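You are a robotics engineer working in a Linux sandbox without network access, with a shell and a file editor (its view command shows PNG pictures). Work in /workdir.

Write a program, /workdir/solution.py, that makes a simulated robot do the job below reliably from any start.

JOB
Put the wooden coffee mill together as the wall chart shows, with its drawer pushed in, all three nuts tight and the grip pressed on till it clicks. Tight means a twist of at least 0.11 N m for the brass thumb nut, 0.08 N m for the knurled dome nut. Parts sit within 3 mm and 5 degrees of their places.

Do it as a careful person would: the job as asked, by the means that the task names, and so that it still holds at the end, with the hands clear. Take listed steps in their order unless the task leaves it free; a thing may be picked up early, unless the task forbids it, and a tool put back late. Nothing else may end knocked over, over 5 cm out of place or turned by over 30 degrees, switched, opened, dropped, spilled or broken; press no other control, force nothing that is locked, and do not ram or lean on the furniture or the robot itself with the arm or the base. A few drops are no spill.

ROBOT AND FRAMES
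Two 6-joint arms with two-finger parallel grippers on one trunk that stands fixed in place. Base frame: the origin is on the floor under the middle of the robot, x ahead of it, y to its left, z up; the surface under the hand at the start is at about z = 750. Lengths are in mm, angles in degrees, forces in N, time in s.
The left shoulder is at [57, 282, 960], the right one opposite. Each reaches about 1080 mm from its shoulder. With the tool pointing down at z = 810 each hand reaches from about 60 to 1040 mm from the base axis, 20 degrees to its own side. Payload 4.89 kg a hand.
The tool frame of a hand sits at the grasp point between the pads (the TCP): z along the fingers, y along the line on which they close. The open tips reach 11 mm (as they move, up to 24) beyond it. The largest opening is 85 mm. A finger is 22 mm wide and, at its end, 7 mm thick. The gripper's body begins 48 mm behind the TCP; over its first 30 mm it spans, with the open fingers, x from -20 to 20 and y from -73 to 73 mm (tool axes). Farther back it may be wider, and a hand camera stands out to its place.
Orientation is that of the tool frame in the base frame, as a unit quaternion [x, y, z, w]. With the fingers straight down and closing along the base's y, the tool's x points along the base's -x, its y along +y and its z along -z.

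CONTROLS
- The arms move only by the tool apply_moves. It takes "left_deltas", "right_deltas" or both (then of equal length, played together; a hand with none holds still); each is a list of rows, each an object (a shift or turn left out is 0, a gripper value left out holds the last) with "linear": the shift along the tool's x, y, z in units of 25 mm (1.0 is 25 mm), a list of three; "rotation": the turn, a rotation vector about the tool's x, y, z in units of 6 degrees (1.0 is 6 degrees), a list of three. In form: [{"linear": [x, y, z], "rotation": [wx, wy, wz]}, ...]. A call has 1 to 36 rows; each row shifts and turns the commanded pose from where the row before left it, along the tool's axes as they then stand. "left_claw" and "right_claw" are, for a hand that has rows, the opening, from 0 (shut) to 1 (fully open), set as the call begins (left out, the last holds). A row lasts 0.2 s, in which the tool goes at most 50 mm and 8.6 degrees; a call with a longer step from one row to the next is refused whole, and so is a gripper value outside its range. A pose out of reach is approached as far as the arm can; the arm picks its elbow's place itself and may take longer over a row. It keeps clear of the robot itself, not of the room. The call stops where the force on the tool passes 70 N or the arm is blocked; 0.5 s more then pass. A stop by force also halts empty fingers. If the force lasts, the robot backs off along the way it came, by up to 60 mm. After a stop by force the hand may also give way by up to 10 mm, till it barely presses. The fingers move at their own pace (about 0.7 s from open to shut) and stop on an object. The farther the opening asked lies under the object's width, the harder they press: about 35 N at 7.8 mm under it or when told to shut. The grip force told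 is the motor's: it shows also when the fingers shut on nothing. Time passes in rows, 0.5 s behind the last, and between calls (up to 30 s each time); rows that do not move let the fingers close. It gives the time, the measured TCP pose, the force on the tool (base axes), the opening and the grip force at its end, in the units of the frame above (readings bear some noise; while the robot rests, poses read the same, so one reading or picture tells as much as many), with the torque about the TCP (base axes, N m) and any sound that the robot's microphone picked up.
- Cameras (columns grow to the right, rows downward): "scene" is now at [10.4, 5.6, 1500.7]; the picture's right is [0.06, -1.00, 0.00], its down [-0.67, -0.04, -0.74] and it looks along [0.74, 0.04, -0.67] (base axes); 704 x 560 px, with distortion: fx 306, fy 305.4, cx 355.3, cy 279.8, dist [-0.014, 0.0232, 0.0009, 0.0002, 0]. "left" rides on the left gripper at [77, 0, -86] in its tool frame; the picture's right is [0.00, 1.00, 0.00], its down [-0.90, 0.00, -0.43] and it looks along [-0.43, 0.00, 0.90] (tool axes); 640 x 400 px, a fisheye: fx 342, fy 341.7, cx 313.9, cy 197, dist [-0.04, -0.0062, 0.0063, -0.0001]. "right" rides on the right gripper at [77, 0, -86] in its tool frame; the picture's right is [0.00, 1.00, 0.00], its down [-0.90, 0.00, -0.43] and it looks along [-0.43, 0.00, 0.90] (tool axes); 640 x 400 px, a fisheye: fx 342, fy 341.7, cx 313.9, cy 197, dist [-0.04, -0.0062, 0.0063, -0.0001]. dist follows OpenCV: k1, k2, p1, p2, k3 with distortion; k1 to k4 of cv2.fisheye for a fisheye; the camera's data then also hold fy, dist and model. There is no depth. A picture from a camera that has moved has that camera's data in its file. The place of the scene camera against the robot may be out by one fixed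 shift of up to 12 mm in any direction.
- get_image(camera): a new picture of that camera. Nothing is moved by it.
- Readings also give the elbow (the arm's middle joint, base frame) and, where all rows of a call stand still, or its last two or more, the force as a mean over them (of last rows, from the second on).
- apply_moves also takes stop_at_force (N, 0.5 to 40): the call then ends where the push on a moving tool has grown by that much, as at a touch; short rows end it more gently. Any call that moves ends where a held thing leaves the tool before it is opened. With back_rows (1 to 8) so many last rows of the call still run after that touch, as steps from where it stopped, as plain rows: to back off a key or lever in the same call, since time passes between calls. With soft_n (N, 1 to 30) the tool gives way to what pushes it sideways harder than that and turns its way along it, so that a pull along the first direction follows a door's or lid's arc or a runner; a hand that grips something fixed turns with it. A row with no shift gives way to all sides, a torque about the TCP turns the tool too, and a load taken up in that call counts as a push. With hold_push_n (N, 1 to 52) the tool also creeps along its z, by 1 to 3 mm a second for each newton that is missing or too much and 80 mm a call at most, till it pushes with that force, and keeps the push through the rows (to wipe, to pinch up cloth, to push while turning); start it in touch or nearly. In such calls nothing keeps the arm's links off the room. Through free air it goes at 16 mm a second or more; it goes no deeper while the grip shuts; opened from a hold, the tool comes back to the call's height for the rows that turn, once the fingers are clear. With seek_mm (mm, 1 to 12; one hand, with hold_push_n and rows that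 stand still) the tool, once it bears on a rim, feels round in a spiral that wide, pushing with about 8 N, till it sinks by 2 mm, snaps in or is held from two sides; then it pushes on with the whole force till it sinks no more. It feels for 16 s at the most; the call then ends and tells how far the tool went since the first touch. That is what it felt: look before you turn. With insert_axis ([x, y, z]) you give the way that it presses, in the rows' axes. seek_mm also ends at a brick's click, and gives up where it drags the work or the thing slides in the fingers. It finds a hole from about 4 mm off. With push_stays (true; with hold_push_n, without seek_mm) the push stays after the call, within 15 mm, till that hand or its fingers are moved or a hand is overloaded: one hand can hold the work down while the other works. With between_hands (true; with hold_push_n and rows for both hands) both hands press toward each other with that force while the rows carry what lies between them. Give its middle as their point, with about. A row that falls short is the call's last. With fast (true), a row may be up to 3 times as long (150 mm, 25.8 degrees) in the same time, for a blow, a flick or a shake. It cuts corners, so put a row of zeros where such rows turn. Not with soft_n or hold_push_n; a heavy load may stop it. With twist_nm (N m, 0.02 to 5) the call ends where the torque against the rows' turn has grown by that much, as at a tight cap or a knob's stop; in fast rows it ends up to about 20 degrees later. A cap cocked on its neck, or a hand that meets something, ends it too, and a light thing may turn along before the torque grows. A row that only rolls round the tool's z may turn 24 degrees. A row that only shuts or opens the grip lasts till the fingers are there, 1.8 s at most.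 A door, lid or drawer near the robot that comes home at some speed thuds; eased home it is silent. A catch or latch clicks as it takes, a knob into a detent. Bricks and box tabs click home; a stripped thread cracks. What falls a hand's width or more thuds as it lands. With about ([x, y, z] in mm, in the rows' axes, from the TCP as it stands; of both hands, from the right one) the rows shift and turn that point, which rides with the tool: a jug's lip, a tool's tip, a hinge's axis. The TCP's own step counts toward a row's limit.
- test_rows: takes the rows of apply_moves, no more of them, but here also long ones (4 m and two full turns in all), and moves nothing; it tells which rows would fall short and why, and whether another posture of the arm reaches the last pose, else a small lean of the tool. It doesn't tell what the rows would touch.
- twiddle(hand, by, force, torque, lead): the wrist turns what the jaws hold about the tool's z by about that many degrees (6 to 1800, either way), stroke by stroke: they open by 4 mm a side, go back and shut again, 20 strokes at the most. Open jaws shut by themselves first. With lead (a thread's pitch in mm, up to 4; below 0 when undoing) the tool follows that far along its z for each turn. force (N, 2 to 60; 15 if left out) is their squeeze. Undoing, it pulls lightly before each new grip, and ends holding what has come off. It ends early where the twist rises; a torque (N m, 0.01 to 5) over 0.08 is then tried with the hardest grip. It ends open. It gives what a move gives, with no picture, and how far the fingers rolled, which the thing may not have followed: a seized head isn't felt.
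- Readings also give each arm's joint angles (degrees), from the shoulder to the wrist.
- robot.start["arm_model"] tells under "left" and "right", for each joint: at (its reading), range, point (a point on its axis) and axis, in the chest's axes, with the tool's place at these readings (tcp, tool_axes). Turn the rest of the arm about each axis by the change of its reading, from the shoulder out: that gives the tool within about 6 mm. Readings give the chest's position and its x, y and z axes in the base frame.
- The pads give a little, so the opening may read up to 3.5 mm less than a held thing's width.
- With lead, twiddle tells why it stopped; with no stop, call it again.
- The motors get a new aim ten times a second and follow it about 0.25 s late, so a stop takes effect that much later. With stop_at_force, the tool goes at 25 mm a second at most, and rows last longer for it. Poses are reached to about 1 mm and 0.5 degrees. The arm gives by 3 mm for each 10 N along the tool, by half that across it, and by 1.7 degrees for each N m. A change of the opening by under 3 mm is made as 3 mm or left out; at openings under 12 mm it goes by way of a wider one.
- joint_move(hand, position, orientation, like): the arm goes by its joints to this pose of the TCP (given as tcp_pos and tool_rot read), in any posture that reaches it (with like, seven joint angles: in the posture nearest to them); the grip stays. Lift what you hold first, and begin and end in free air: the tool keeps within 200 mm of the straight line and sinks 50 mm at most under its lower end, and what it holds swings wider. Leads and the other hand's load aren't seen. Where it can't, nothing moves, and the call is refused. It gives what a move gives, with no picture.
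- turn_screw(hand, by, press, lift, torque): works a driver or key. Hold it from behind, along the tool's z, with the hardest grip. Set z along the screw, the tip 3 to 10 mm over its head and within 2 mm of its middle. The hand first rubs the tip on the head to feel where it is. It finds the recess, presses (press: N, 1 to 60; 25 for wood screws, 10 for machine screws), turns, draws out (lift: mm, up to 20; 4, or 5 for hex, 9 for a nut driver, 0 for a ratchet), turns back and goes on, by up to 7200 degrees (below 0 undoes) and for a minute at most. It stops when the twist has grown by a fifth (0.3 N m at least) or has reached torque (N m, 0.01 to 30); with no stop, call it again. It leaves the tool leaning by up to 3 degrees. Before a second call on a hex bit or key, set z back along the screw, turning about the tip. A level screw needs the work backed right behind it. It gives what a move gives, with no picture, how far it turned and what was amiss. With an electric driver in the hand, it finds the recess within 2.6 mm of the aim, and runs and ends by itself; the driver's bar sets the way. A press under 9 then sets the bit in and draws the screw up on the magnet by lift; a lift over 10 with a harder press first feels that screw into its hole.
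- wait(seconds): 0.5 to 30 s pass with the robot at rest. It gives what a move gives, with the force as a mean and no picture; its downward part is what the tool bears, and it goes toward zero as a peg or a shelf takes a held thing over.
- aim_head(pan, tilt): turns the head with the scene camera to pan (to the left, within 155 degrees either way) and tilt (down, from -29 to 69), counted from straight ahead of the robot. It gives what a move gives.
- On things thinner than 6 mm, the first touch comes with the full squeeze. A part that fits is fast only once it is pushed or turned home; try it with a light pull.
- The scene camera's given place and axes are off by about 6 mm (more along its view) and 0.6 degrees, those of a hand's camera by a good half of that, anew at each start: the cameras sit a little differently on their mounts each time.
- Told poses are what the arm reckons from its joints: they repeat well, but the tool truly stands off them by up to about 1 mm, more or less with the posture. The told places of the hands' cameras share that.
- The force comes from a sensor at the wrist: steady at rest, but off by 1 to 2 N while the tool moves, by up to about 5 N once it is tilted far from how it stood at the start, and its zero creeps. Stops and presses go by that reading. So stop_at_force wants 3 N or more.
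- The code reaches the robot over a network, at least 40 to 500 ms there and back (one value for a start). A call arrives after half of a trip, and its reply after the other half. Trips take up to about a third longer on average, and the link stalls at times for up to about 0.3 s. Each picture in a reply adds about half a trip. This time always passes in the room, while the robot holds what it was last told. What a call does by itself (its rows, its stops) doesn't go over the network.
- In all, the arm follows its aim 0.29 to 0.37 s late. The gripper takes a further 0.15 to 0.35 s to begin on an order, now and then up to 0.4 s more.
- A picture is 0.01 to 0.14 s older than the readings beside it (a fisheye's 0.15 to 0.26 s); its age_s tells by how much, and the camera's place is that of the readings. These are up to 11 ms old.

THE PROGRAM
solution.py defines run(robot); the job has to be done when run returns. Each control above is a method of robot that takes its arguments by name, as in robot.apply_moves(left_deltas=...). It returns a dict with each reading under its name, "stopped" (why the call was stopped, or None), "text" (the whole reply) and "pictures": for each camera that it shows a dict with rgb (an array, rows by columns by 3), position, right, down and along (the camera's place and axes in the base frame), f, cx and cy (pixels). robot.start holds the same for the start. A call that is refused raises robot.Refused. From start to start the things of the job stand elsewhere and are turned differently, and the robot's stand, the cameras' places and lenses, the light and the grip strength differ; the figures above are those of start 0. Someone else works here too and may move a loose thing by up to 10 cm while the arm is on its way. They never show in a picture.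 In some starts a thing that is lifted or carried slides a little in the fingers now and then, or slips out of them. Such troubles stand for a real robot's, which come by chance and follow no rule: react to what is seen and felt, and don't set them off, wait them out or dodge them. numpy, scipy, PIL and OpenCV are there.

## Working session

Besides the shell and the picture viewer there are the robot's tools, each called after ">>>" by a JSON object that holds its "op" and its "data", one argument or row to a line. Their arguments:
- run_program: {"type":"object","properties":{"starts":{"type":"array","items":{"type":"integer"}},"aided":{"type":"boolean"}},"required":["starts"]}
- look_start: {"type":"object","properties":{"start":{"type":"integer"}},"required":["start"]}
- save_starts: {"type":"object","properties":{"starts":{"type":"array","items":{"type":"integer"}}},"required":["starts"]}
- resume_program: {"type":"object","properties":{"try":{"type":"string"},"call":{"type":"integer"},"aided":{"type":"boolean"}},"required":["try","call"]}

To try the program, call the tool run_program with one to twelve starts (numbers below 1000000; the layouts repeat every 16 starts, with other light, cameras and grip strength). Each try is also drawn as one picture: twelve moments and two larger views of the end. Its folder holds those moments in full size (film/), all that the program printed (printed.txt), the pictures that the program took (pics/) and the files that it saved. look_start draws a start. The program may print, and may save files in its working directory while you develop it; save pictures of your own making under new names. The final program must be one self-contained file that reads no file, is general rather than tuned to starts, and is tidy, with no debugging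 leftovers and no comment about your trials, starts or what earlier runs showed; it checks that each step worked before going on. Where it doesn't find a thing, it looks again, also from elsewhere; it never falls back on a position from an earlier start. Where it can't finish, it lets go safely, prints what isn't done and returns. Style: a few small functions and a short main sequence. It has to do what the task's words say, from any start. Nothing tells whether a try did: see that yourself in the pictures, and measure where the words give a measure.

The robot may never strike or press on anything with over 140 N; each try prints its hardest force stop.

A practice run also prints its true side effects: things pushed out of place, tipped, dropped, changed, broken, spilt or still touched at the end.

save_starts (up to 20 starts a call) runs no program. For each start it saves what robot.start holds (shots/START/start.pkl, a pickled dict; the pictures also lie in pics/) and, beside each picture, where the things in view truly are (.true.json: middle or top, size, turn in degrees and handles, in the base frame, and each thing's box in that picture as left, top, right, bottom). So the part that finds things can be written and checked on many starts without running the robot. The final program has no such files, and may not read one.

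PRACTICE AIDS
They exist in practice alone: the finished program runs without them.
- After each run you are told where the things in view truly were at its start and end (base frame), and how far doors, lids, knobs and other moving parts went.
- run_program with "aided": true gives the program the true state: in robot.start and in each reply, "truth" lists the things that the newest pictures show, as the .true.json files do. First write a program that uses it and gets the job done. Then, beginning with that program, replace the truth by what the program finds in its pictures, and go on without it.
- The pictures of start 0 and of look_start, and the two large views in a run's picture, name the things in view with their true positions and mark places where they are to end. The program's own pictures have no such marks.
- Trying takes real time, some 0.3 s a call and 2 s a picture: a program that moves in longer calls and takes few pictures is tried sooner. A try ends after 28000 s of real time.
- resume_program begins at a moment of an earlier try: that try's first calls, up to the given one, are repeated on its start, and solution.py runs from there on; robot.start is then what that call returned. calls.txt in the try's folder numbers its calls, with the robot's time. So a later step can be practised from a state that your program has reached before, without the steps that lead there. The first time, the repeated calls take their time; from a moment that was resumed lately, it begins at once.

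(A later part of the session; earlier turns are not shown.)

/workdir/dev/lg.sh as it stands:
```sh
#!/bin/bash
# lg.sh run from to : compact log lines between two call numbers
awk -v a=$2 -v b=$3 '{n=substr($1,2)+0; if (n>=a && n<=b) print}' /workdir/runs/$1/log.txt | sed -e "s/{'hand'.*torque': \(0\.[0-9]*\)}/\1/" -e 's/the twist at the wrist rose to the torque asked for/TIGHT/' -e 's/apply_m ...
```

```bash
cd /workdir/runs; ../dev/lg.sh 030_start210 105 160 170 | grep -v " mill True"; echo ...; ../dev/lg.sh 030_start210 862 960 190 | grep -v " mill True"; grep STRAY 030_start2*/log.txt | cut -c1-170 | head -20
```

```text
#108 t287 DROP spindle row 6 of 14 [744.6 -25.7 961.5]
#109 t289 MISHAP the spindle slipped out of the fingers | last fit 0.66
#117 t305 find spindle True need 0.4 [0.52, 0.52, 0.52, 0.52] [753.5 -41.4 754. ][0. 0. 0.] ERR [-0.5 1.6 0.5] (true z754.0 yaw -91.0 tilt 0)
#117 t305 plan spindle right 1.6 [753. -41. 838.] y45 t0 tips [ 0. 0. 59.3]
#120 t332 find spindle True need 0.25 [0.62, 0.53, 0.53, 0.5] [754.2 -42.4 754. ][0. 0. 0.] ERR [0.2 0.6 0.5] (true z754.0 yaw -91.0 tilt 0)
#120 t332 plan spindle right 1.2 [754. -42. 838.] y45 t0 tips [ 0. 0. 59.3]
#126 t348 {'right_claw': 0.21176470588235294} [725.2 6.2 995.1] F [ 0.2 -0.3 0.3] | heard: thud
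#126 t348 DROP spindle row 3 of 9 [725.2 6.2 995.1]
#127 t350 MISHAP the spindle slipped out of the fingers | last fit 0.79
#135 t367 find spindle True need 0.4 [0.46, 0.46, 0.46, 0.46] [750.4 -38.8 754. ][0. 0. 0.] ERR [-0.5 1.2 0.5] (true z754.0 yaw -88.0 tilt 0)
#135 t367 plan spindle right 1.6 [750. -39. 838.] y45 t0 tips [ 0. 0. 59.3]
#138 t396 find spindle True need 0.25 [0.6, 0.52, 0.51, 0.49] [751.6 -39.2 754. ][0. 0. 0.] ERR [0.6 0.8 0.5] (true z754.0 yaw -88.0 tilt 0)
#138 t396 plan spindle right 1.2 [752. -39. 838.] y45 t0 tips [ 0. 0. 59.3]
#144 t412 load spindle True [0.57, 0.64] shift [ 0.1 0.4 -0. ] turn [ 0.1 0.4 -0. ] gap 11.6 ERR [0.7 0.6 0.7] (true z912.0 yaw -89.0 tilt 0)
#146 t418 load spindle True [0.64, 0.71] shift [-0.1 0. 0.3] turn [ 0.1 0.2 -0. ] gap 11.6 ERR [ 1.1 0.9 -0.3] (true z845.0 yaw -88.0 tilt 1)
#148 t421 load spindle True [0.61, 0.65] shift [-0.3 -0.1 0.3] turn [ 0.2 0.1 -0. ] gap 11.6 ERR [ 0.5 0.7 -0.8] (true z823.0 yaw -89.0 tilt 1)
#150 t428 {saf: 4} [685.9 69.8 887.4] F [1. 0.3 1.5] | row 14 (right hand): touch
#150 t428 lower True [686. 70. 888.] y45 t1 off [-0.1 -0.1 -0.7] F [1. 0.3 1.5]
#153 t433 seated spindle True True 0.67 [-0.8 0.8 -0.1][ 0.5 -0.1 0. ] ERR [1. 0.5 0.5] (true z804.0 yaw -89.0 tilt 0)
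#153 t433 OK spindle
#153 t433 STEP stack grinding ring wall 819
#153 t433 plan grinding ring right 15.8 [ 894. -167. 788.] y45 t25 tips [ 0.2 0.2 15.8]
#156 t440 find grinding ring True need 0.25 [0.58, 0.5, 0.5, 0.0] [ 899.2 -160.8 754. ][0. 0. 0.] ERR [0.3 0.2 0.5] (true z754.0 yaw -90.0 tilt 0)
#156 t440 plan grinding ring right 15.8 [ 893. -167. 788.] y45 t25 tips [ 0.2 0.2 15.8]
...
#862 t2448 find crank True need 0.25 [0.69, 0.6, 0.45, 0.45] [813.9 -40.2 754. ][ -0. -0. -90.1] ERR [-0.1 -0.6 0. ] (true z754.0 yaw -90.0 tilt 0)
#862 t2448 plan crank right 11.3 [814. -82. 780.] y-90 t0 tips [42. -0. 2.1]
#868 t2463 {'right_claw': 0.20588235294117646} [788.1 -42.9 905.3] F [ 0.8 -0.7 0.3] | heard: thud
#868 t2463 DROP crank row 3 of 18 [788.1 -42.9 905.3]
#869 t2465 MISHAP the crank slipped out of the fingers | last fit 0.58
#877 t2486 find crank True need 0.4 [0.54, 0.51, 0.51, 0.5] [793.1 -19.4 772.1][-137. 113.6 4.3] ERR [ 0.1 0.4 -10.9] lean 177 (true z754.0 yaw -79.0 tilt 6)
#877 t2486 plan crank right inf [801. -61. 783.] y101 t48 tips [24.3 0. 3.8]
#877 t2486 plan crank right inf [801. -61. 783.] y101 t48 tips [24.3 0. 3.8]
#877 t2486 plan crank left inf
#877 t2486 MISHAP there is no way to take the crank | last fit 0.47
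#884 t2513 find crank True need 0.4 [0.62, 0.6, 0.58, 0.57] [792.7 -17.6 767.6][ 137.3 -113.8 7.1] ERR [ 0.4 0.9 -10.7] lean 175 (true z754.0 yaw -79.0 tilt 6)
#884 t2513 plan crank right inf [800. -57. 784.] y101 t41 tips [24.3 0. 3.8]
#884 t2513 plan crank right inf [800. -57. 784.] y101 t41 tips [24.3 0. 3.8]
#884 t2513 plan crank left inf
#884 t2513 MISHAP there is no way to take the crank | last fit 0.59
#890 t2538 find crank True need 0.4 [0.6, 0.6, 0.6, 0.6] [792.5 -17.1 759.3][ 4.9 3.4 -78.9] ERR [-0.1 1.2 -2.9] lean 6 (true z754.0 yaw -79.0 tilt 6)
#890 t2538 plan crank right 11.6 [800. -61. 782.] y-79 t-5 tips [42. 0. 2.1]
#893 t2549 find crank True need 0.25 [0.52, 0.44, 0.41, 0.41] [793.3 -19.7 758.6][ 5. 1.1 -79. ] ERR [ 0.3 -1.2 -2.6] lean 5 (true z754.0 yaw -79.0 tilt 6)
#893 t2549 plan crank right 11.4 [800. -63. 782.] y-79 t-4 tips [42. -0. 2.1]
#899 t2567 load crank True [0.64, 0.5] shift [-0. 0.1 -0.2] turn [ 0. 0.4 -0.5] gap 11.9 ERR [ 1.2 0.3 -1.8] lean 1 (true z762.0 yaw 42.0 tilt 3)
#900 t2571 {saf: 4} [ 572. -242.3 775.3] F [ 0.8 -0.2 0.8] | row 7 (right hand): touch
#902 t2575 aside [ 572. -242. 810.] y41 t1
#902 t2575 plan crank right 10.7 [ 571. -242. 776.] y40 t0 tips [42. 0. 2.1]
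#906 t2580 find crank True need 0.25 [0.74, 0.65, 0.42, 0.4] [ 540.1 -271.5 750. ][ 0. 0. 42.1] ERR [-0.1 -0.1 -1. ] (true z750.0 yaw 42.0 tilt 0)
#906 t2580 plan crank right 10.7 [ 571. -243. 776.] y42 t0 tips [42. -0. 2.1]
#912 t2596 {'right_claw': 0.20588235294117646} [ 690.7 4.2 1008.3] F [ 1.2 -0.4 0.2] | heard: thud
#912 t2596 DROP crank row 13 of 19 [ 690.7 4.2 1008.3]
#913 t2598 MISHAP the crank slipped out of the fingers | last fit 0.02
#922 t2618 find crank True need 0.4 [0.63, 0.62, 0.58, 0.58] [620. -39. 750.][ 0. 0. -6.] ERR [-0.8 1.5 -1. ] (true z750.0 yaw -5.0 tilt 0)
#922 t2618 plan crank right 238.7 [631. -40. 776.] y-6 t45 tips [28. -0. 8.7]
#922 t2618 plan crank right 27.5 [631. -40. 776.] y-6 t45 tips [28. -0. 8.7]
#925 t2633 find crank True need 0.25 [0.71, 0.61, 0.44, 0.38] [621.8 -41.3 750. ][ 0. 0. -5.7] ERR [ 1.1 -0.6 -1. ] (true z750.0 yaw -5.0 tilt 0)
#925 t2633 plan crank right 27.2 [633. -42. 776.] y-6 t45 tips [28. -0. 8.7]
#931 t2649 load crank True [0.66, 0.47] shift [-0.4 0.2 0. ] turn [-0. -0.3 0. ] gap 11.9 ERR [ 1.2 1. -0.2] (true z766.0 yaw 50.0 tilt 1)
#932 t2654 {saf: 4} [ 549.8 -263.9 776.3] F [2. 0. 1.] | row 8 (right hand): touch
#934 t2658 aside [ 548. -264. 811.] y50 t45
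#934 t2658 plan crank right 10.7 [ 570. -241. 776.] y50 t0 tips [42. 0. 2.1]
#938 t2664 find crank True need 0.25 [0.71, 0.62, 0.47, 0.46] [ 541.8 -273.3 750. ][ 0. 0. 49.6] ERR [ 0.5 0.2 -1. ] (true z750.0 yaw 50.0 tilt 0)
#938 t2664 plan crank right 10.7 [ 569. -241. 776.] y50 t0 tips [42. 0. 2.1]
#944 t2680 load crank True [0.66, 0.56] shift [-0.1 -0.4 0.5] turn [-0. 0.3 0.1] gap 11.9 ERR [-0.1 -0.4 -1.3] (true z979.0 yaw -15.0 tilt 0)
#946 t2687 load crank True [0.72, 0.64] shift [-0.4 0.1 0.7] turn [-0. -0.5 0.1] gap 11.9 ERR [ 0.4 0.9 -1.6] (true z767.0 yaw 50.0 tilt 0)
#947 t2691 {saf: 4} [ 569.6 -240.7 776.4] F [ 0.6 -0.3 0.9] | row 9 (right hand): touch
#949 t2695 aside [ 570. -241. 811.] y50 t-0
#949 t2695 OK crank
#949 t2695 STEP fake dome nut wall 4639
#949 t2695 plan dome nut right 13.8 [720. -46. 787.] y75 t0 tips [1.6 5.8 9. ]
#953 t2703 find dome nut True need 0.25 [0.48, 0.43, 0.34, 0.25] [716.8 -60.6 774. ][ 0. 180. 0.] ERR [-1.3 -1.6 0. ] lean 180 (true z754.0 yaw -163.0 tilt 0)
#953 t2703 plan dome nut right inf [735. -61. 786.] y0 t-45 tips [-1.1 0. 5.1]
#953 t2703 plan dome nut right 26.3 [732. -69. 785.] y-30 t-45 tips [-0.2 -0.1 6. ]
#957 t2714 find dome nut True need 0.25 [0.69, 0.61, 0.48, 0.38] [718.9 -59.3 774. ][ 0. 180. 0.] ERR [ 0.9 -0.3 0. ] lean 180 (true z754.0 yaw -163.0 tilt 0)
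#957 t2714 plan dome nut right 24.6 [732. -67. 783.] y-30 t-45 tips [1.2 0.7 7.7]
#960 t2723 {'right_claw': 0.0} [732.7 -67.4 784. ] F [ 2.8 -1.8 0.6] | row 1 (right hand): the held thing left the tool
#960 t2723 MISHAP the fingers did not get the dome nut | last fit 0.71
030_start210/log.txt:#964 t2733   STRAY right mill tray [819.0, -107.0, 759.0] -> [809.0, -102.0, 759.0]
```

```bash
cd /workdir/dev; wc -l p*.py x_*.py; cat build.sh; cat p1_geometry.py p2_vision.py
```

```text
  160 p1_geometry.py
  173 p2_vision.py
   83 p3_parts.py
  142 p4_hand.py
  104 p5_search.py
  114 p6_bench.py
  102 p7_plan.py
  238 p8_moves.py
  336 p9_job.py
   76 x_debug.py
   15 x_drop.py
   18 x_exp.py
   35 x_fall.py
   25 x_resume.py
   34 x_tools.py
 1655 total
#!/bin/bash
cd /workdir/dev
if [ "$1" = final ]; then cat p[1-9]*.py > ../solution.py; else cat p[1-9]*.py x_tools.py x_debug.py $1 > ../solution.py; fi
python3 -m py_compile ../solution.py && wc -l ../solution.py
from contextlib import suppress
from itertools import product

import cv2
import numpy as np
from scipy.spatial.transform import Rotation

# ---------------------------------------------------------------- poses (4 x 4, mm and degrees)

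X, Y, Z = np.eye(3)


def shift(x=0., y=0., z=0.):
    T = np.eye(4)
    T[:3, 3] = x, y, z
    return T


def turn(x=0., y=0., z=0.):
    T = np.eye(4)
    T[:3, :3] = Rotation.from_rotvec([x, y, z], degrees=True).as_matrix()
    return T


def carry(T, points):
    return np.asarray(points, float) @ T[:3, :3].T + T[:3, 3]


def rotvec(T):
    return Rotation.from_matrix(T[:3, :3]).as_rotvec(degrees=True)


def heading(v):
    return np.degrees(np.arctan2(v[1], v[0]))


def lean(T):
    return np.degrees(np.arccos(np.clip(T[..., 2, 2], -1, 1)))


def wrap(angle, period=360):
    return (angle + period / 2) % period - period / 2


def unit(v):
    return v / (np.linalg.norm(v, axis=-1, keepdims=True) + 1e-9)


inv, norm = np.linalg.inv, np.linalg.norm

# ---------------------------------------------------------------- solids


def line(a, b, step):
    """Points on a straight edge, each with its direction."""
    a, b = np.asarray(a, float), np.asarray(b, float)
    n = max(1, int(norm(b - a) / step))
    return np.hstack([a + np.outer((np.arange(n) + .5) / n, b - a), np.tile(unit(b - a), (n, 1))])


def circle(x, y, z, r, step):
    a = np.linspace(0, 2 * np.pi, max(10, int(2 * np.pi * r / step)), endpoint=False)
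    c, s = np.cos(a), np.sin(a)
    return np.column_stack([x + r * c, y + r * s, z + 0 * a, -s, c, 0 * a])


class Box:
    """A block between two corners, with upright bores (x, y, radius)."""

    def __init__(self, lo, hi, bores=(), place=np.eye(4)):
        self.lo, self.hi, self.bores, self.place = np.minimum(lo, hi), np.maximum(lo, hi), bores, place
        self.hull = carry(place, [[x, y, z] for x in (lo[0], hi[0]) for y in (lo[1], hi[1]) for z in (lo[2], hi[2])])
        self.back = inv(place)

    def holds(self, P):
        inside = ((P > self.lo + .1) & (P < self.hi - .1)).all(-1)
        for x, y, r in self.bores:
            inside &= np.hypot(P[..., 0] - x, P[..., 1] - y) > r + .1
        return inside

    def edges(self, eye, step):
        corners = carry(self.back, self.hull)
        found = [line(corners[i], corners[i + d], step) for d in (1, 2, 4) for i in range(8) if not i & d]
        return np.vstack(found + [circle(x, y, self.hi[2], r, step / 2) for x, y, r in self.bores])


class Lathe:
    """A closed outline of (radius, height) corners, turned about the z axis."""

    def __init__(self, outline, place=np.eye(4)):
        self.outline, self.place, self.back = np.array(outline, float), place, inv(place)
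        self.hull = carry(place, np.vstack([circle(0, 0, z, r, r / 4)[:, :3] for r, z in outline if r]))
        self.low = self.outline[:, 1].min() - 1
        cells = np.round((self.outline - [0, self.low]) * 10).astype(np.int32)
        section = cv2.fillPoly(np.zeros(cells.max(0)[::-1] + 10, np.uint8), [cells], 1)
        self.section = cv2.erode(section, np.ones((5, 5), np.uint8)).astype(bool)

    def holds(self, P):
        rows, columns = self.section.shape
        return self.section[np.clip((P[..., 2] - self.low) * 10 + .5, 0, rows - 1).astype(int),
                            np.minimum(np.hypot(P[..., 0], P[..., 1]) * 10 + .5, columns - 1).astype(int)]

    def edges(self, eye, step):
        """The sharp rims, and the outline of everything else."""
        found, sides = [], unit(np.roll(self.outline, -1, 0) - self.outline)
        for (r, z), before, after in zip(self.outline, np.roll(sides, 1, 0), sides):
            if r:
                rim = circle(0, 0, z, r, step)
                sight = np.column_stack([rim[:, :2] @ eye[:2] / r - r, eye[2] - rim[:, 2]])
                grazed = (sight @ [before[1], -before[0]]) * (sight @ [after[1], -after[0]]) < 0
                found.append(rim[grazed | (before @ after < .83)])
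        for (r0, z0), (r1, z1) in zip(self.outline, self.outline[1:]):
            if z1 > z0 + 1 and r0 and r1:
                graze = (r0 + (r1 - r0) / (z1 - z0) * (eye[2] - z0)) / (np.hypot(eye[0], eye[1]) + 1e-9)
                for a in np.arctan2(eye[1], eye[0]) + np.arccos(np.clip(graze, -1, 1)) * np.array([-1, 1]):
                    c, s = np.cos(a), np.sin(a)
                    found += [line([r0 * c, r0 * s, z0], [r1 * c, r1 * s, z1], step * .7)] * int(abs(graze) < 1)
        return np.vstack(found)


def tube(r, z0, z1, bore=0., place=np.eye(4)):
    return Lathe([(bore, z0), (r, z0), (r, z1), (bore, z1)], place)


class Shape:
    def __init__(self, *pieces):
        self.pieces = pieces
        self.hull = np.vstack([p.hull for p in pieces])
        self.middle = (self.hull.min(0) + self.hull.max(0)) / 2
        self.radius = norm(self.hull - self.middle, axis=1).max()
        scatter = np.random.default_rng(0).uniform(self.hull.min(0), self.hull.max(0), (600, 3))
        self.core = scatter[self.holds(scatter)][:40]

    def holds(self, points):
        return np.any([p.holds(carry(p.back, points)) for p in self.pieces], 0)

    def hides(self, points, eye):
        """Which of the points cannot be seen from the eye (both in the shape's frame)."""
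        way = unit(eye - points)
        near = ((self.middle - points) * way).sum(1)
        chord = self.radius ** 2 + near ** 2 - ((self.middle - points) ** 2).sum(1)
        maybe = (chord > 0) & (near + self.radius > 0)
        start = np.maximum(near[maybe] - np.sqrt(chord[maybe]), 0)
        end = np.minimum(near[maybe] + np.sqrt(chord[maybe]), norm(eye - points[maybe], axis=1))
        t = start[:, None] + np.outer(end - start, np.linspace(0, 1, 20 + int(self.radius * .6)) ** 1.6)
        probes = points[maybe, None] + t[..., None] * way[maybe, None]
        hidden = np.zeros(len(points), bool)
        hidden[maybe] = self.holds(probes).any(1)
        return hidden

    def edges(self, T, eye, others=(), step=None):
        """The edge points (own frame) and their directions that show from the eye, past other (shape, pose)s."""
        own_eye, found = carry(inv(T), eye), []
        for p in self.pieces:
            e = p.edges(carry(p.back, own_eye), step or 1.2 + self.radius / 25)
            found.append(np.hstack([carry(p.place, e[:, :3]), e[:, 3:] @ p.place[:3, :3].T]))
        e = np.vstack(found)
        for shape, pose in ((self, T), *others):
            e = e[~shape.hides(carry(inv(pose) @ T, e[:, :3]), carry(inv(pose), eye))]
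        return e[:, :3], e[:, 3:]

# ---------------------------------------------------------------- pictures

# Against the table's colour: log(red / green) and log(green / blue), their spreads, least and most brightness.
WOOD, COPPER, BRASS = (.39, .53, .14, .27, .03, 9), (.65, .68, .33, .28, .03, 9), (.27, 1., .11, .3, .03, 9)
BLACK, STEEL, WHITE = (.03, .08, .16, .2, -1, .3), (-.01, .07, .09, .11, .13, 9), (.01, .08, .06, .09, .5, 9)
GREEN, BARE = (-.1, .24, .11, .11, .03, 9), (0, .01, .06, .06, .3, 9)


class View:
    """A hand camera's picture, with the camera's pose and what stands in its way."""

    def __init__(self, picture, pose, white, blockers=()):
        self.pose, self.eye, self.blockers = pose, pose[:3, 3], list(blockers)
        self.focal, self.centre = np.array([picture['f'], picture['fy']]), np.array([picture['cx'], picture['cy']])
        self.dist = np.r_[picture['dist'][::-1], 1]
        self.colour = cv2.GaussianBlur(picture['rgb'].astype(np.float32), (0, 0), .8) / white.astype(np.float32)
        self.tone = np.sqrt(self.colour + .04)
        self.size = np.array(self.colour.shape[1::-1])
        gx, gy = (cv2.Sobel(self.tone, -1, *d, scale=1 / 8) for d in ((1, 0), (0, 1)))
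        self.noise = max(np.percentile(np.hypot(norm(gx, axis=2), norm(gy, axis=2)), 25), .0015)
        across = [norm(gx * np.cos(a) + gy * np.sin(a), axis=2) for a in np.arange(12) * np.pi / 12]
        ridges = [across[k] - 1.2 * across[k - 6] - .7 * cv2.GaussianBlur(across[k], (0, 0), 4) for k in range(12)]
        self.edginess = [(255 * self.strength(ridge)).astype(np.uint8) for ridge in ridges]
        self.spread = {}

    def strength(self, gradient):
        return np.clip((gradient - self.noise) / (.012 + 2 * self.noise), 0, 1)

    def project(self, points):
        q = (points - self.eye) @ self.pose[:3, :3]
        r = np.hypot(q[..., 0], q[..., 1]) + 1e-9
        angle = np.arctan2(r, q[..., 2])
        return self.centre + self.focal * q[..., :2] * (angle * np.polyval(self.dist, angle ** 2) / r)[..., None]

    def shows(self, uv, margin=4):
        return (uv > margin).all(-1) & (uv < self.size - margin).all(-1) & (norm(uv - self.centre, axis=-1) < 335)

    def read(self, image, uv):
        flat = uv.reshape(len(uv), -1, 2).astype(np.float32)
        return cv2.remap(image, flat, None, cv2.INTER_LINEAR, borderMode=cv2.BORDER_REPLICATE).reshape(*uv.shape[:-1], -1)

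    def cover(self, things):
        """Which pixels the (shape, pose)s cover."""
        mask = np.zeros(self.colour.shape[:2], np.uint8)
        for shape, T in things:
            for piece in shape.pieces:
                corners = carry(T, piece.hull)
                if ((corners - self.eye) @ self.pose[:3, 2]).min() > 0:
                    cv2.fillConvexPoly(mask, cv2.convexHull(self.project(corners).round().astype(np.int32)), 1)
        return mask

    def painted(self, paint, others=()):
        """How much each pixel looks like a paint; not a number where something known is in the way."""
        red, green, blue = np.moveaxis(np.log(self.colour + .03), 2, 0)
        a, b, a_spread, b_spread, least, most = paint
        like = np.exp(-(((red - green - a) / a_spread) ** 2 + ((green - blue - b) / b_spread) ** 2) ** 2 / 2)
        like *= np.clip(np.minimum(self.colour[..., 1] - least, most - self.colour[..., 1]) / .08 + .5, 0, 1)
        like[cv2.dilate(self.cover([*self.blockers, *others]), np.ones((3, 3))) > 0] = np.nan
        return like.astype(np.float32)

    def pick(self, image, points):
        """The image's values where the points show; not a number where they do not."""
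        uv = self.project(points)
        u, v = np.moveaxis(np.clip(uv + .5, 0, self.size - 1).astype(int), -1, 0)
        return np.where(self.shows(uv), image[v, u], np.nan)

    def outline(self, shape, T, others=(), step=None):
        """Edge points of a shape that should show: own coordinates, pixels and normals in the picture."""
        points, ways = shape.edges(T, self.eye, (*self.blockers, *others), step)
        uv = self.project(carry(T, points))
        normals = unit(self.project(carry(T, points + .1 * ways)) - uv)[:, ::-1] * [1, -1]
        keep = self.shows(uv)
        return points[keep], uv[keep], normals[keep]

    def support(self, uv, normals, slack):
        """Mean edge strength under outlines (..., n, 2), each point allowed to be off by slack pixels."""
        if slack not in self.spread:
            kernel = cv2.getStructuringElement(cv2.MORPH_ELLIPSE, (2 * slack + 1,) * 2)
            self.spread[slack] = np.stack([cv2.GaussianBlur(cv2.dilate(e, kernel), (0, 0), .3 + slack / 2)
                                           for e in self.edginess])
        way = np.round(np.arctan2(normals[..., 1], normals[..., 0]) * 12 / np.pi).astype(int) % 12
        u, v = np.moveaxis(np.clip(uv + .5, 0, self.size - 1).astype(int), -1, 0)
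        return self.spread[slack][way, v, u].mean(-1) / 255

    def snap(self, uv, normals, reach):
        """How far along its normal each point has to go to lie on an edge, and how clear that edge is."""
        offsets = np.arange(-reach - .75, reach + .8, .25)
        across = uv[:, None] + offsets[:, None] * normals[:, None]
        tone = sum(self.read(self.tone, across + k * normals[:, None, ::-1] * [1, -1]) for k in (-1, 0, 1)) / 3
        slope, offsets = norm(tone[:, 4:] - tone[:, :-4], axis=2), offsets[2:-2]
        peak = (slope[:, 1:-1] >= slope[:, :-2]) & (slope[:, 1:-1] >= slope[:, 2:])
        merit = peak * np.sqrt(slope[:, 1:-1]) * np.exp(-.7 * (offsets[1:-1] / reach) ** 2)
        rows, best = np.arange(len(uv)), merit.argmax(1)
        return offsets[best + 1], self.strength(slope[rows, best + 1]) * peak[rows, best]


def nudge(T, q, frame):
    """The pose T after a shift q[:3] and a turn q[3:] in the given frame."""
    return frame @ shift(*q[:3]) @ turn(*q[3:]) @ inv(frame) @ T


def fit(shape, T, views, give, axes=np.eye(4), pivot=None, others=(), expected=None, reaches=(5, 3, 2, 1.5)):
    """Pulls a pose onto the edges in the views; returns it and the share of its edges that were seen.

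    give: how far the pose may differ from the expected one, along and about the axes (0 holds it)."""
    expected, give = T if expected is None else expected, np.array(give, float)
    frame = axes.copy()
    frame[:3, 3] = carry(expected, shape.middle if pivot is None else pivot)
    off = inv(frame) @ T @ inv(expected) @ frame
    q, free = np.r_[off[:3, 3], rotvec(off)], np.flatnonzero(give)
    for reach in reaches:
        seen = [(view, *view.outline(shape, nudge(expected, q, frame), others)) for view in views]
        seen = [(view, points, uv, normals, *view.snap(uv, normals, reach)) for view, points, uv, normals in seen
                if len(points) > 5]
        if not seen:
            return T, 0.

        def misses(q):
            pose = nudge(expected, q, frame)
            return np.concatenate([((view.project(carry(pose, points)) - uv) * normals).sum(1) - gone
                                   for view, points, uv, normals, gone, _ in seen])

        clear = np.concatenate([s[5] for s in seen])
        miss = misses(q)
        slopes = np.column_stack([(misses(q + .01 * np.eye(6)[k]) - miss) / .01 * give[k] for k in free])
        step = np.zeros(len(free))
        for scale in (1, .5, .3, .3, .3):
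            weight = clear / (1 + ((miss + slopes @ step) / (scale * reach)) ** 2) ** 2 * min(1, 150 / len(clear))
            step = -np.linalg.solve(slopes.T * weight @ slopes + np.eye(len(free)),
                                    slopes.T * weight @ miss + q[free] / give[free])
        q[free] += step * give[free]
    return nudge(expected, q, frame), float(np.mean(clear * np.exp(-((miss + slopes @ step) / 1.2) ** 2)))


def grid(*axes):
    return np.stack(np.meshgrid(*axes, indexing='ij'), -1).reshape(-1, len(axes))


def span(half, step):
    return np.arange(-int(half / step), int(half / step) + 1) * step


def all_round(radius, count):
    return [radius * turn(z=360 * k / count)[:2, 0] for k in range(count)]


def best_shift(shape, T, views, shifts, slack, others=()):
    """The best supported among shifted copies of a pose, and its support."""
    total, count = np.zeros(len(shifts)), 0
    for view in views:
        points, _, normals = view.outline(shape, T, others, 1.5 + shape.radius / 12)
        if len(points) > 5:
            total += view.support(view.project(carry(T, points) + shifts[:, None]), normals, slack) * len(points)
            count += len(points)
    return shift(*shifts[total.argmax()]) @ T, total.max() / max(count, 1)


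def best_place(shape, T, views, half, turns, others=()):
    """The best supported pose within half a width of T, turned about the upright by one of the angles."""
    middle = shift(*carry(T, shape.middle))
    shifts = grid(*[span(half, max(1., half / 12))] * 2, [0])
    return max((best_shift(shape, nudge(T, [0, 0, 0, 0, 0, a], middle), views, shifts, 2, others) for a in turns),
               key=lambda one: one[1])[0]


def best_lean(shape, T, views, others):
    """The best supported among the poses that lean from a resting one, or lie on top of something."""
    middle, ground = shift(*carry(T, shape.middle)), carry(T, shape.hull)[:, 2].min()
    leaning = [nudge(T, [0, 0, 0, x, y, 0], middle) for x, y in [(0, 0), *all_round(10, 6), *all_round(22, 10)]]
    poses = [shift(z=ground + lift - carry(T, shape.hull)[:, 2].min()) @ T for T in leaning for lift in (0, 8)]
    shifts = grid(span(10, 1.5), span(10, 1.5), [0])
    return max((best_shift(shape, T, views, shifts, 2, others) for T in poses), key=lambda one: one[1])[0]
```

```bash
cd /workdir/dev; cat p3_parts.py p4_hand.py p5_search.py
```

```text
# ---------------------------------------------------------------- the mill and its parts (origin: middle of the underside)

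TABLE, TRAY, RIM = 750., 754., 762.
POST = 49.

BODY = Shape(Box([-60, -60, 78], [60, 60, 85.7], [(0, 0, 21.7)]), Box([-60.5, -60.5, 2], [60.5, 60.5, 11]),
             Box([-55, 44.5, 11], [55, 55, 78]), Box([-55, -44.5, 11], [55, -55, 78]),
             Box([-55, -44.5, 48], [-44, 44.5, 78]), Box([44, -44.5, 11], [55, 44.5, 78]),
             tube(3, 85, 140, place=shift(y=POST)), tube(3, 85, 140, place=shift(y=-POST)))
DRAWER = Shape(Box([-8, -46.75, 0], [0, 46.75, 38.5]), Box([0, 37.5, 0], [92.5, 42.6, 34.5]),
               Box([0, -37.5, 0], [92.5, -42.6, 34.5]), Box([87.5, -37.5, 0], [92.5, 37.5, 34.5]),
               Box([0, -37.5, 0], [87.5, 37.5, 4]),
               Lathe([(0, 0), (3.5, 0), (3.5, 11), (7.5, 12), (7.5, 19), (0, 19)], shift(-8, 0, 19.3) @ turn(y=-90)))
SPINDLE = Shape(Lathe([(0, 0), (4, 0), (4, 13), (15.75, 13), (15.75, 15), (7.75, 37), (0, 37)]), tube(6, 36, 79),
                tube(4, 78, 119))
RING = Shape(Lathe([(17, 0), (21, 0), (21, 12), (27, 12), (27, 21), (15, 21), (10.75, 14)]))
HOPPER = Shape(Lathe([(28, 0), (30, 0), (30, 13), (39.75, 26.5), (39.75, 38), (37.5, 38), (37.5, 27.5), (23.75, 12.75),
                      (16.5, 12.75), (16.5, 10.5), (28, 10.5)]))
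BRIDGE = Shape(Box([-59.5, -11, 0], [59.5, 11, 8], [(0, 0, 6.1), (POST, 0, 3.2), (-POST, 0, 3.2)]))
THUMB_NUT = Shape(Lathe([(3, 0), (7, 0), (7, 5), (10.3, 5), (10.3, 14), (3, 14)]))
SPACER = Shape(tube(8, 0, 12, 4.3))
WHEEL = Shape(tube(14.7, 0, 8.7, 4.1))
CRANK = Shape(tube(10, 0, 8.7, 4.1), Box([8, -5.75, 0], [62, 5.75, 8.25]), tube(8.75, 0, 8.7, place=shift(68)),
              tube(3.5, 8.7, 22, place=shift(68)))
DOME_NUT = Shape(Lathe([(0, 0), (10.7, 0), (10.7, 12.5), (9, 16), (6.5, 18.7), (3, 20), (0, 20)]))
GRIP = Shape(Lathe([(4, 0), (9, 0), (9, 10), (13.3, 17.3), (13.3, 26.8), (9.75, 30.5), (5, 33), (0, 33), (0, 14), (4, 14)]))
RIBS = Shape(Box([-38, -12, -7], [-32, 12, 0]), Box([32, -12, -7], [38, 12, 0]))
SOCKET = Shape(tube(7.5, 0, 13, 4.2))


class Part:
    """A loose part, and where it is: by itself (pose), on the mill (fitted, in the mill's frame) or neither.

    seat: its place on the mill; snug, proud: how far above that its close fit begins, and it may be let go.
    band, width, spots: the heights between which it is held, its width there, and where that is (x, y, drawback).
    lies: the tilts at which it can rest, the usual one first; asides: those at which it may be let go on the table.
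    twins: the turns that leave it the same; stand: how high it may be propped up in its tray."""

    def __init__(self, name, shape, paint, seat=None, snug=0, band=None, width=0, lies=(0,), asides=(0,),
                 twins=range(0, 360, 15), spots=((0, 0, 0),), proud=0., pitch=0., stand=0):
        self.name, self.shape, self.paint, self.seat, self.snug, self.proud = name, shape, paint, seat, snug, proud
        self.band, self.width, self.spots, self.pitch = band, width, spots, pitch
        self.lies, self.asides, self.stand = lies, asides, stand
        self.twins, self.round = np.array([turn(z=a) for a in twins]), len(twins) > 2
        self.pose, self.fitted, self.astray = None, None, False

    def resting(self, tilts, lifts=(0,)):
        """Its poses at these tilts on the ground, with its middle over the origin."""
        found = []
        for tilt, lift in product(tilts, lifts):
            T = turn(y=tilt) @ shift(*-self.shape.middle)
            T = shift(z=lift - carry(T, self.shape.hull)[:, 2].min()) @ T
            step = 360 if self.round and tilt % 180 == 0 else 20 if self.round and self.shape.radius < 50 else 10
            found += [turn(z=yaw) @ T for yaw in range(0, 360 if self.round else 360 // len(self.twins), step)]
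        return np.array(found)

    def give(self, T):
        """How far a guess at its pose may be corrected."""
        if 5 < lean(T) < 175:
            return [4, 4, 1, 6, 6, 8]
        return [4, 4, 0, 0, 0, 0 if self.round else 8]


def mill_parts():
    """The parts in the order of the wall chart."""
    def thumb_nut(side, y):
        return Part(side + ' thumb nut', THUMB_NUT, BRASS, shift(0, y, 132), 8, (5, 14), 20.6, (0, 180, 90, 57), (0, 57, 90),
                    proud=5.5, pitch=1.)

    return [Part('drawer', DRAWER, WOOD, shift(-54.5, 0, 11), 0, (20, 34.5), 5, twins=[0], spots=[(25, -40, 0), (25, 40, 0)]),
            Part('spindle', SPINDLE, STEEL, shift(z=54), 13, (58, 79), 12, (0, 96.5), (96.5,)),
            Part('grinding ring', RING, STEEL, shift(z=74), 12, (12, 21), 54, (0, 180, 90, 63.5), (0, 63.5, 78), proud=2.5),
            Part('hopper', HOPPER, COPPER, shift(z=86), 10, (26.5, 38), 79.5, (0, 180, 70), (0, 70)),
            Part('bridge', BRIDGE, BLACK, shift(z=124) @ turn(z=-90), 17, (0, 8), 22, twins=[0, 180], stand=7,
                 spots=[(0, 0, 0), (-14, 0, 4), (14, 0, 4), (-26, 0, 7), (26, 0, 7)]),
            thumb_nut('left', POST), thumb_nut('right', -POST),
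            Part('spacer', SPACER, WHITE, shift(z=134), 39, (0, 12), 16, (0, 90)),
            Part('setting wheel', WHEEL, STEEL, shift(z=146), 27, (0, 8.7), 29.4, (0, 90)),
            Part('crank', CRANK, BLACK, shift(z=155) @ turn(z=-15), 18, (0, 8.25), 11.5, (0, 190), (0, -65), [0],
                 spots=[(24, 0, 0), (36, 0, 1), (46, 0, 6)]),
            Part('dome nut', DOME_NUT, STEEL, shift(z=164), 10, (0, 12.5), 21.4, (0, 90, 180), (0, 90), proud=8.7, pitch=1.25),
            Part('grip', GRIP, WOOD, None, 14, (17.3, 26.8), 26.6, (90, 76, 0, 180), (0, 90), proud=8.)]

# ---------------------------------------------------------------- the hands

DOWN = turn(y=180)
OPEN = 85.


def tool(yaw, tilt=0., roll=0.):
    """Fingers down, tilted towards the heading yaw; the camera rides on the other side."""
    return turn(z=yaw) @ turn(y=-tilt) @ turn(x=roll) @ DOWN


def fingertip(gap):
    """How far the fingers reach beyond the TCP."""
    return np.sqrt(57 ** 2 - (gap / 2 - 5.7) ** 2) - 32.7


def mirrored(boxes):
    return Shape(*[Box(np.multiply(lo, [1, s, 1]), np.multiply(hi, [1, s, 1])) for lo, hi in boxes for s in (-1, 1)])


def finger_boxes(gap):
    g, tip = gap / 2, fingertip(gap)
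    return [([-11, g, tip - 40], [11, g + 7.5, tip]), ([-13, g + 5, tip - 50], [13, g + 14, tip - 18]),
            ([-20, g, tip - 62], [20, g + 34, tip - 38])]


class PadEdges(Shape):
    """The edges of the open pads that the hand's own camera sees."""

    def __init__(self):
        self.middle, self.radius = np.zeros(3), 50
        ends = [((-11, 42.55, -24.5), (-11, 42.55, 9)), ((-9, 42.55, 11), (9, 42.55, 11)), ((11, 43.7, -24.5), (11, 43.7, 9)),
                ((11, 50.05, -24.5), (11, 50.05, 1)), ((11, 44.55, -26.5), (11, 48.55, -26.5))]
        self.lines = np.vstack([line(*np.multiply(pair, [1, s, 1]), 1.) for pair in ends for s in (-1, 1)])

    def edges(self, T, eye, others=(), step=None):
        return self.lines[:, :3], self.lines[:, 3:]


def between(a, b, pace):
    """Poses from a to b, one for each row. The yaw never passes the back, where the wrist would run out."""
    ends = [np.r_[T[:3, 3], Rotation.from_matrix((T @ DOWN)[:3, :3]).as_euler('ZYX', degrees=True)] for T in (a, b)]
    way = ends[1] - ends[0]
    n = int(max(norm(way[:3]) / pace, norm(way[3:]) / min(7.5, pace))) + 1
    return [shift(*q[:3]) @ tool(q[3], -q[4], q[5]) for q in ends[0] + np.outer(np.arange(1, n + 1) / n, way)]


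class Mishap(Exception):
    """A step went wrong in a way that another try may mend."""


class Hand:
    """One arm with its camera. load is the part that it holds, held that part's pose in the tool frame."""

    def __init__(self, robot, side):
        self.robot, self.side, self.outward = robot, side, 1 if side == 'left' else -1
        self.load, self.held, self.heard = None, None, ''
        self.note(robot.start)
        self.aim = self.home = self.pose
        self.calibrate(robot.start['pictures'][side])

    def note(self, reply):
        self.pose = shift(*reply[self.side + '_tcp_pos'])
        self.pose[:3, :3] = Rotation.from_quat(reply[self.side + '_tool_rot']).as_matrix()
        self.gap, self.force = reply[self.side + '_finger_gap'], np.array(reply[self.side + '_force'])
        self.heard += ' '.join(line for line in reply['text'].splitlines() if 'heard' in line)
        return reply

    def calibrate(self, picture):
        """Finds how the camera really sits on the hand from where the open pads show."""
        told = shift(*picture['position'])
        told[:3, :3] = Rotation.from_matrix(np.column_stack([picture[k] for k in ('right', 'down', 'along')])).as_matrix()
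        told = inv(self.pose) @ told
        ahead = picture['rgb'][:200, 120:520].reshape(-1, 3)
        self.white = np.median(ahead[ahead.min(1) > np.percentile(ahead.min(1), 40)], 0)
        pads, views = PadEdges(), [View(picture, told, self.white)]
        T, _ = best_shift(pads, np.eye(4), views, grid(span(8, 1), span(8, 1), span(16, 1.5)) @ told[:3, :3].T, 2)
        T, _ = fit(pads, T, views, [4, 4, 6, .3, .3, .3], told, told[:3, 3], expected=np.eye(4))
        self.mount = inv(T) @ told

    def look(self):
        picture = self.robot.get_image(camera=self.side)['pictures'][self.side]
        return View(picture, self.pose @ self.mount, self.white, [(mirrored(finger_boxes(self.gap)), self.pose)])

    def stretch(self, T):
        """How far the arm has to stretch for a pose, as a share of its length."""
        x, y, z = np.moveaxis(T[..., :3, 3] - 242 * T[..., :3, 2] - [60, 420 * self.outward, 960], -1, 0)
        out = np.sqrt(np.maximum(x ** 2 + y ** 2 - 134 ** 2, 0))
        bearing = np.arctan2(y, x) + self.outward * np.arctan2(134, out)
        pitch = np.arctan2(T[..., 0, 2] * np.cos(bearing) + T[..., 1, 2] * np.sin(bearing), -T[..., 2, 2])
        return np.hypot(out - 100 * np.cos(pitch), z - 100 * np.sin(pitch)) / 817

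    def within_reach(self, T):
        """The pose, drawn in towards the shoulder as far as need be."""
        while self.stretch(T) > .985:
            T = shift(*5 * unit([60, 420 * self.outward, 960] - T[:3, 3])) @ T
        return T

    def move(self, *goals, pace=45., gap=None, **options):
        """Goes through the poses; tells whether the hand got to the last one unhindered."""
        path = [self.aim]
        for goal in goals:
            path += between(path[-1], goal, pace)
        if gap is not None:
            options[self.side + '_claw'] = float(np.clip(gap / OPEN, 0, 1))
        for first in range(0, len(path) - 1, 36):
            piece = path[first:first + 37]
            steps = [inv(a) @ b for a, b in zip(piece, piece[1:])]
            options[self.side + '_deltas'] = [{'linear': (s[:3, 3] / 25).tolist(), 'rotation': (rotvec(s) / 6).tolist()}
                                              for s in steps]
            self.reply = self.note(self.robot.apply_moves(**options))
            self.aim = min(piece, key=lambda T: norm((T - self.pose)[:3, 3])) if self.reply['stopped'] else piece[-1]
            short = (self.pose - self.aim)[:3, 3]
            if norm(short) > .7:
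                self.aim = shift(*short) @ self.aim
            if norm(rotvec(inv(self.aim) @ self.pose)) > 1.5:
                self.aim = self.pose
            if self.load and self.gap < self.load.width - min(4.5, self.load.width / 2):
                part = self.give_up_load()
                raise Mishap(f'the {part.name} slipped out of the fingers')
            if self.reply['stopped'] or norm(short) > 8:
                return False
        return True

    def fingers(self, gap):
        self.move(self.aim, gap=gap)

    def twiddle(self, **options):
        """Turns what is between the fingers, then rolls the open hand back to where it began; returns the report."""
        before = self.reply[self.side + '_joint angles'][-1]
        reply = self.note(self.robot.twiddle(hand=self.side, **options))
        back = (reply[self.side + '_joint angles'][-1] - before) * self.outward
        rows = [{'rotation': [0, 0, back / 6 / (abs(back) // 20 + 1)]}] * int(abs(back) // 20 + 1)
        self.reply = self.note(self.robot.apply_moves(**{self.side + '_deltas': rows}))
        self.aim = self.pose
        return reply['text']

    def give_up_load(self):
        part, self.load = self.load, None
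        part.pose = self.pose @ self.held
        return part

# ---------------------------------------------------------------- finding things


def paint_share(view, paint, points):
    """The mean likeness of the points (..., n, 3) that show, marked down where few of them do."""
    like = view.pick(paint, points)
    return np.nansum(like, -1) / np.maximum(np.isfinite(like).sum(-1), .6 * points.shape[-2])


def sweep(shape, view, paint, cells, rests):
    """Tries the resting poses on all the cells; yields the best guess of each tile and pose, with its merit."""
    slack = 2 if shape.radius < 45 else 3
    about = cv2.blur(np.nan_to_num(paint), (int(shape.radius),) * 2)
    cells = cells[view.pick(about, cells + carry(rests[0], shape.middle)) > .1]
    tiles = (cells[:, :2] // 50) @ [1, 1000]
    for tile in np.unique(tiles):
        for T in rests:
            here = cells[tiles == tile]
            share = paint_share(view, paint, here[:, None] + carry(T, shape.core[:20]))
            here, share = here[share > .4], share[share > .4]
            if len(here):
                points, _, normals = view.outline(shape, shift(*here.mean(0)) @ T, step=2 + shape.radius / 10)
                if len(points) > 12:
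                    uv = view.project(carry(T, points) + here[:, None])
                    merit = (view.support(uv, normals, slack) - .4 * view.support(uv, normals[:, ::-1] * [1, -1], slack)) * share ** .5
                    yield merit.max(), shift(*here[merit.argmax()]) @ T


def shortlist(shape, guesses):
    """The best few of (merit, pose)s, no more than three from one place."""
    guesses, kept = sorted(guesses, key=lambda guess: -guess[0]), []
    for merit, T in guesses:
        rivals = sum(norm(carry(T - other, shape.middle)) < shape.radius for other in kept)
        if merit > .6 * guesses[0][0] and rivals < 3 and len(kept) < 6:
            kept.append(T)
    return kept


def standing_out(view, paint, shape, T):
    """How well a shape is filled with its paint and set off from calm surroundings in the picture."""
    cover, free = view.cover([(shape, T)]), np.isfinite(paint)
    inside = (cover > 0) & free
    around = (cv2.dilate(cover, np.ones((21, 21))) > cv2.dilate(cover, np.ones((7, 7)))) & free
    if min(inside.sum(), around.sum()) < 30:
        return 0.
    calm = 1 - np.max([edges[around] for edges in view.edginess], 0).mean() / 255
    tones, beside = (view.tone[where][::1 + where.sum() // 150] for where in (inside, around))
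    off = tones[:, None] - beside
    alike = abs(off.mean(2)) + 4 * norm(off - off.mean(2, keepdims=True), axis=2) < .07
    distinct = 1 - np.minimum(alike.mean(1) * 6, 1).mean()
    return paint_share(view, paint, carry(T, shape.core)) * calm * (.2 + .8 * distinct) * min(1, 1.3 * inside.sum() / cover.sum())


def shows_bore(view, T):
    """How clearly an upright spacer's bore shows dark in its top, which tells it from the gleam on the dome nut."""
    mouth, top = (view.read(view.colour, view.project(carry(T, circle(0, 0, 12, r, 1)[:, :3]))).mean() for r in (1.5, 6.2))
    return np.clip(1.5 - 1.2 * mouth / top, .3, 1)


def judge(part, T, views, paints, others, askew=False):
    """Fits a guess to the two views that show it best; returns the pose and a score from 0 to 1."""
    shape, core, scores = part.shape, carry(T, part.shape.core), []
    worth = {view: np.isfinite(view.pick(paints[view], core)).mean() / norm(view.eye - core[0]) for view in views}
    best = [view for view in sorted(views, key=worth.get)[-2:] if worth[view] >= .6 * max(worth.values())]
    give = np.array(part.give(T))
    T = best_place(shape, T, best, 3 + shape.radius / 25, span(give[5], 150 / shape.radius), others)
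    if askew:
        T, give = best_lean(shape, T, best, others), [4, 4, 3, 8, 8, 8]
    for view in best:
        T, score = fit(shape, T, [view], give, others=others)
        if shape is SPACER and lean(T) < 5:
            score *= shows_bore(view, T)
        scores.append(score * standing_out(view, paints[view], shape, T) ** .5)
    return T, np.mean(scores)


def search(part, views, cells, others, rests, hunches=()):
    """Looks for a part on the cells; returns (pose, score from 0 to 1)s, the likeliest first."""
    def ranked(tries, askew):
        found = [(T, score * trust) for guess, trust in tries for T, score in [judge(part, guess, views, paints, others, askew)]]
        return sorted(found, key=lambda one: -one[1])

    paints = {view: view.painted(part.paint, others) for view in views}
    guesses = [T for view in views for T in shortlist(part.shape, sweep(part.shape, view, paints[view], cells, rests))]
    found = ranked([(T, 1.15) for T in hunches] + [(T, 1) for T in guesses], False)
    if part.astray:
        found += ranked([(T, .88) for T, _ in found[:7]], True)
    return sorted(found + [(None, 0.)], key=lambda one: -one[1])


def find_tray(view):
    """The green tray in front of a camera, as its shape and pose."""
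    cells = grid(span(250, 1), span(250, 1), [RIM - 2]) + [view.eye[0] + 130, view.eye[1], 0]
    green = (view.pick(view.painted(GREEN), cells) > .5).reshape(501, 501).astype(np.uint8)
    green = cv2.morphologyEx(cv2.morphologyEx(green, cv2.MORPH_OPEN, np.ones((3, 3))), cv2.MORPH_CLOSE, np.ones((13, 13)))
    blobs = cv2.findContours(green.T.copy(), cv2.RETR_EXTERNAL, cv2.CHAIN_APPROX_SIMPLE)[0]
    for blob in sorted(blobs, key=cv2.contourArea)[-1:]:
        middle, size, angle = cv2.minAreaRect(blob)
        if min(size) > 100:
            x, y = np.array(size) / 2
            rims = [Box([s * (x - 3.5), -y, 0], [s * x, y, RIM - TABLE]) for s in (-1, 1)]
            rims += [Box([-x, s * (y - 3.5), 0], [x, s * y, RIM - TABLE]) for s in (-1, 1)]
            return Shape(Box([-x, -y, 0], [x, y, TRAY - TABLE]), *rims), shift(*(cells[0, :2] + middle), TABLE) @ turn(z=angle)
```

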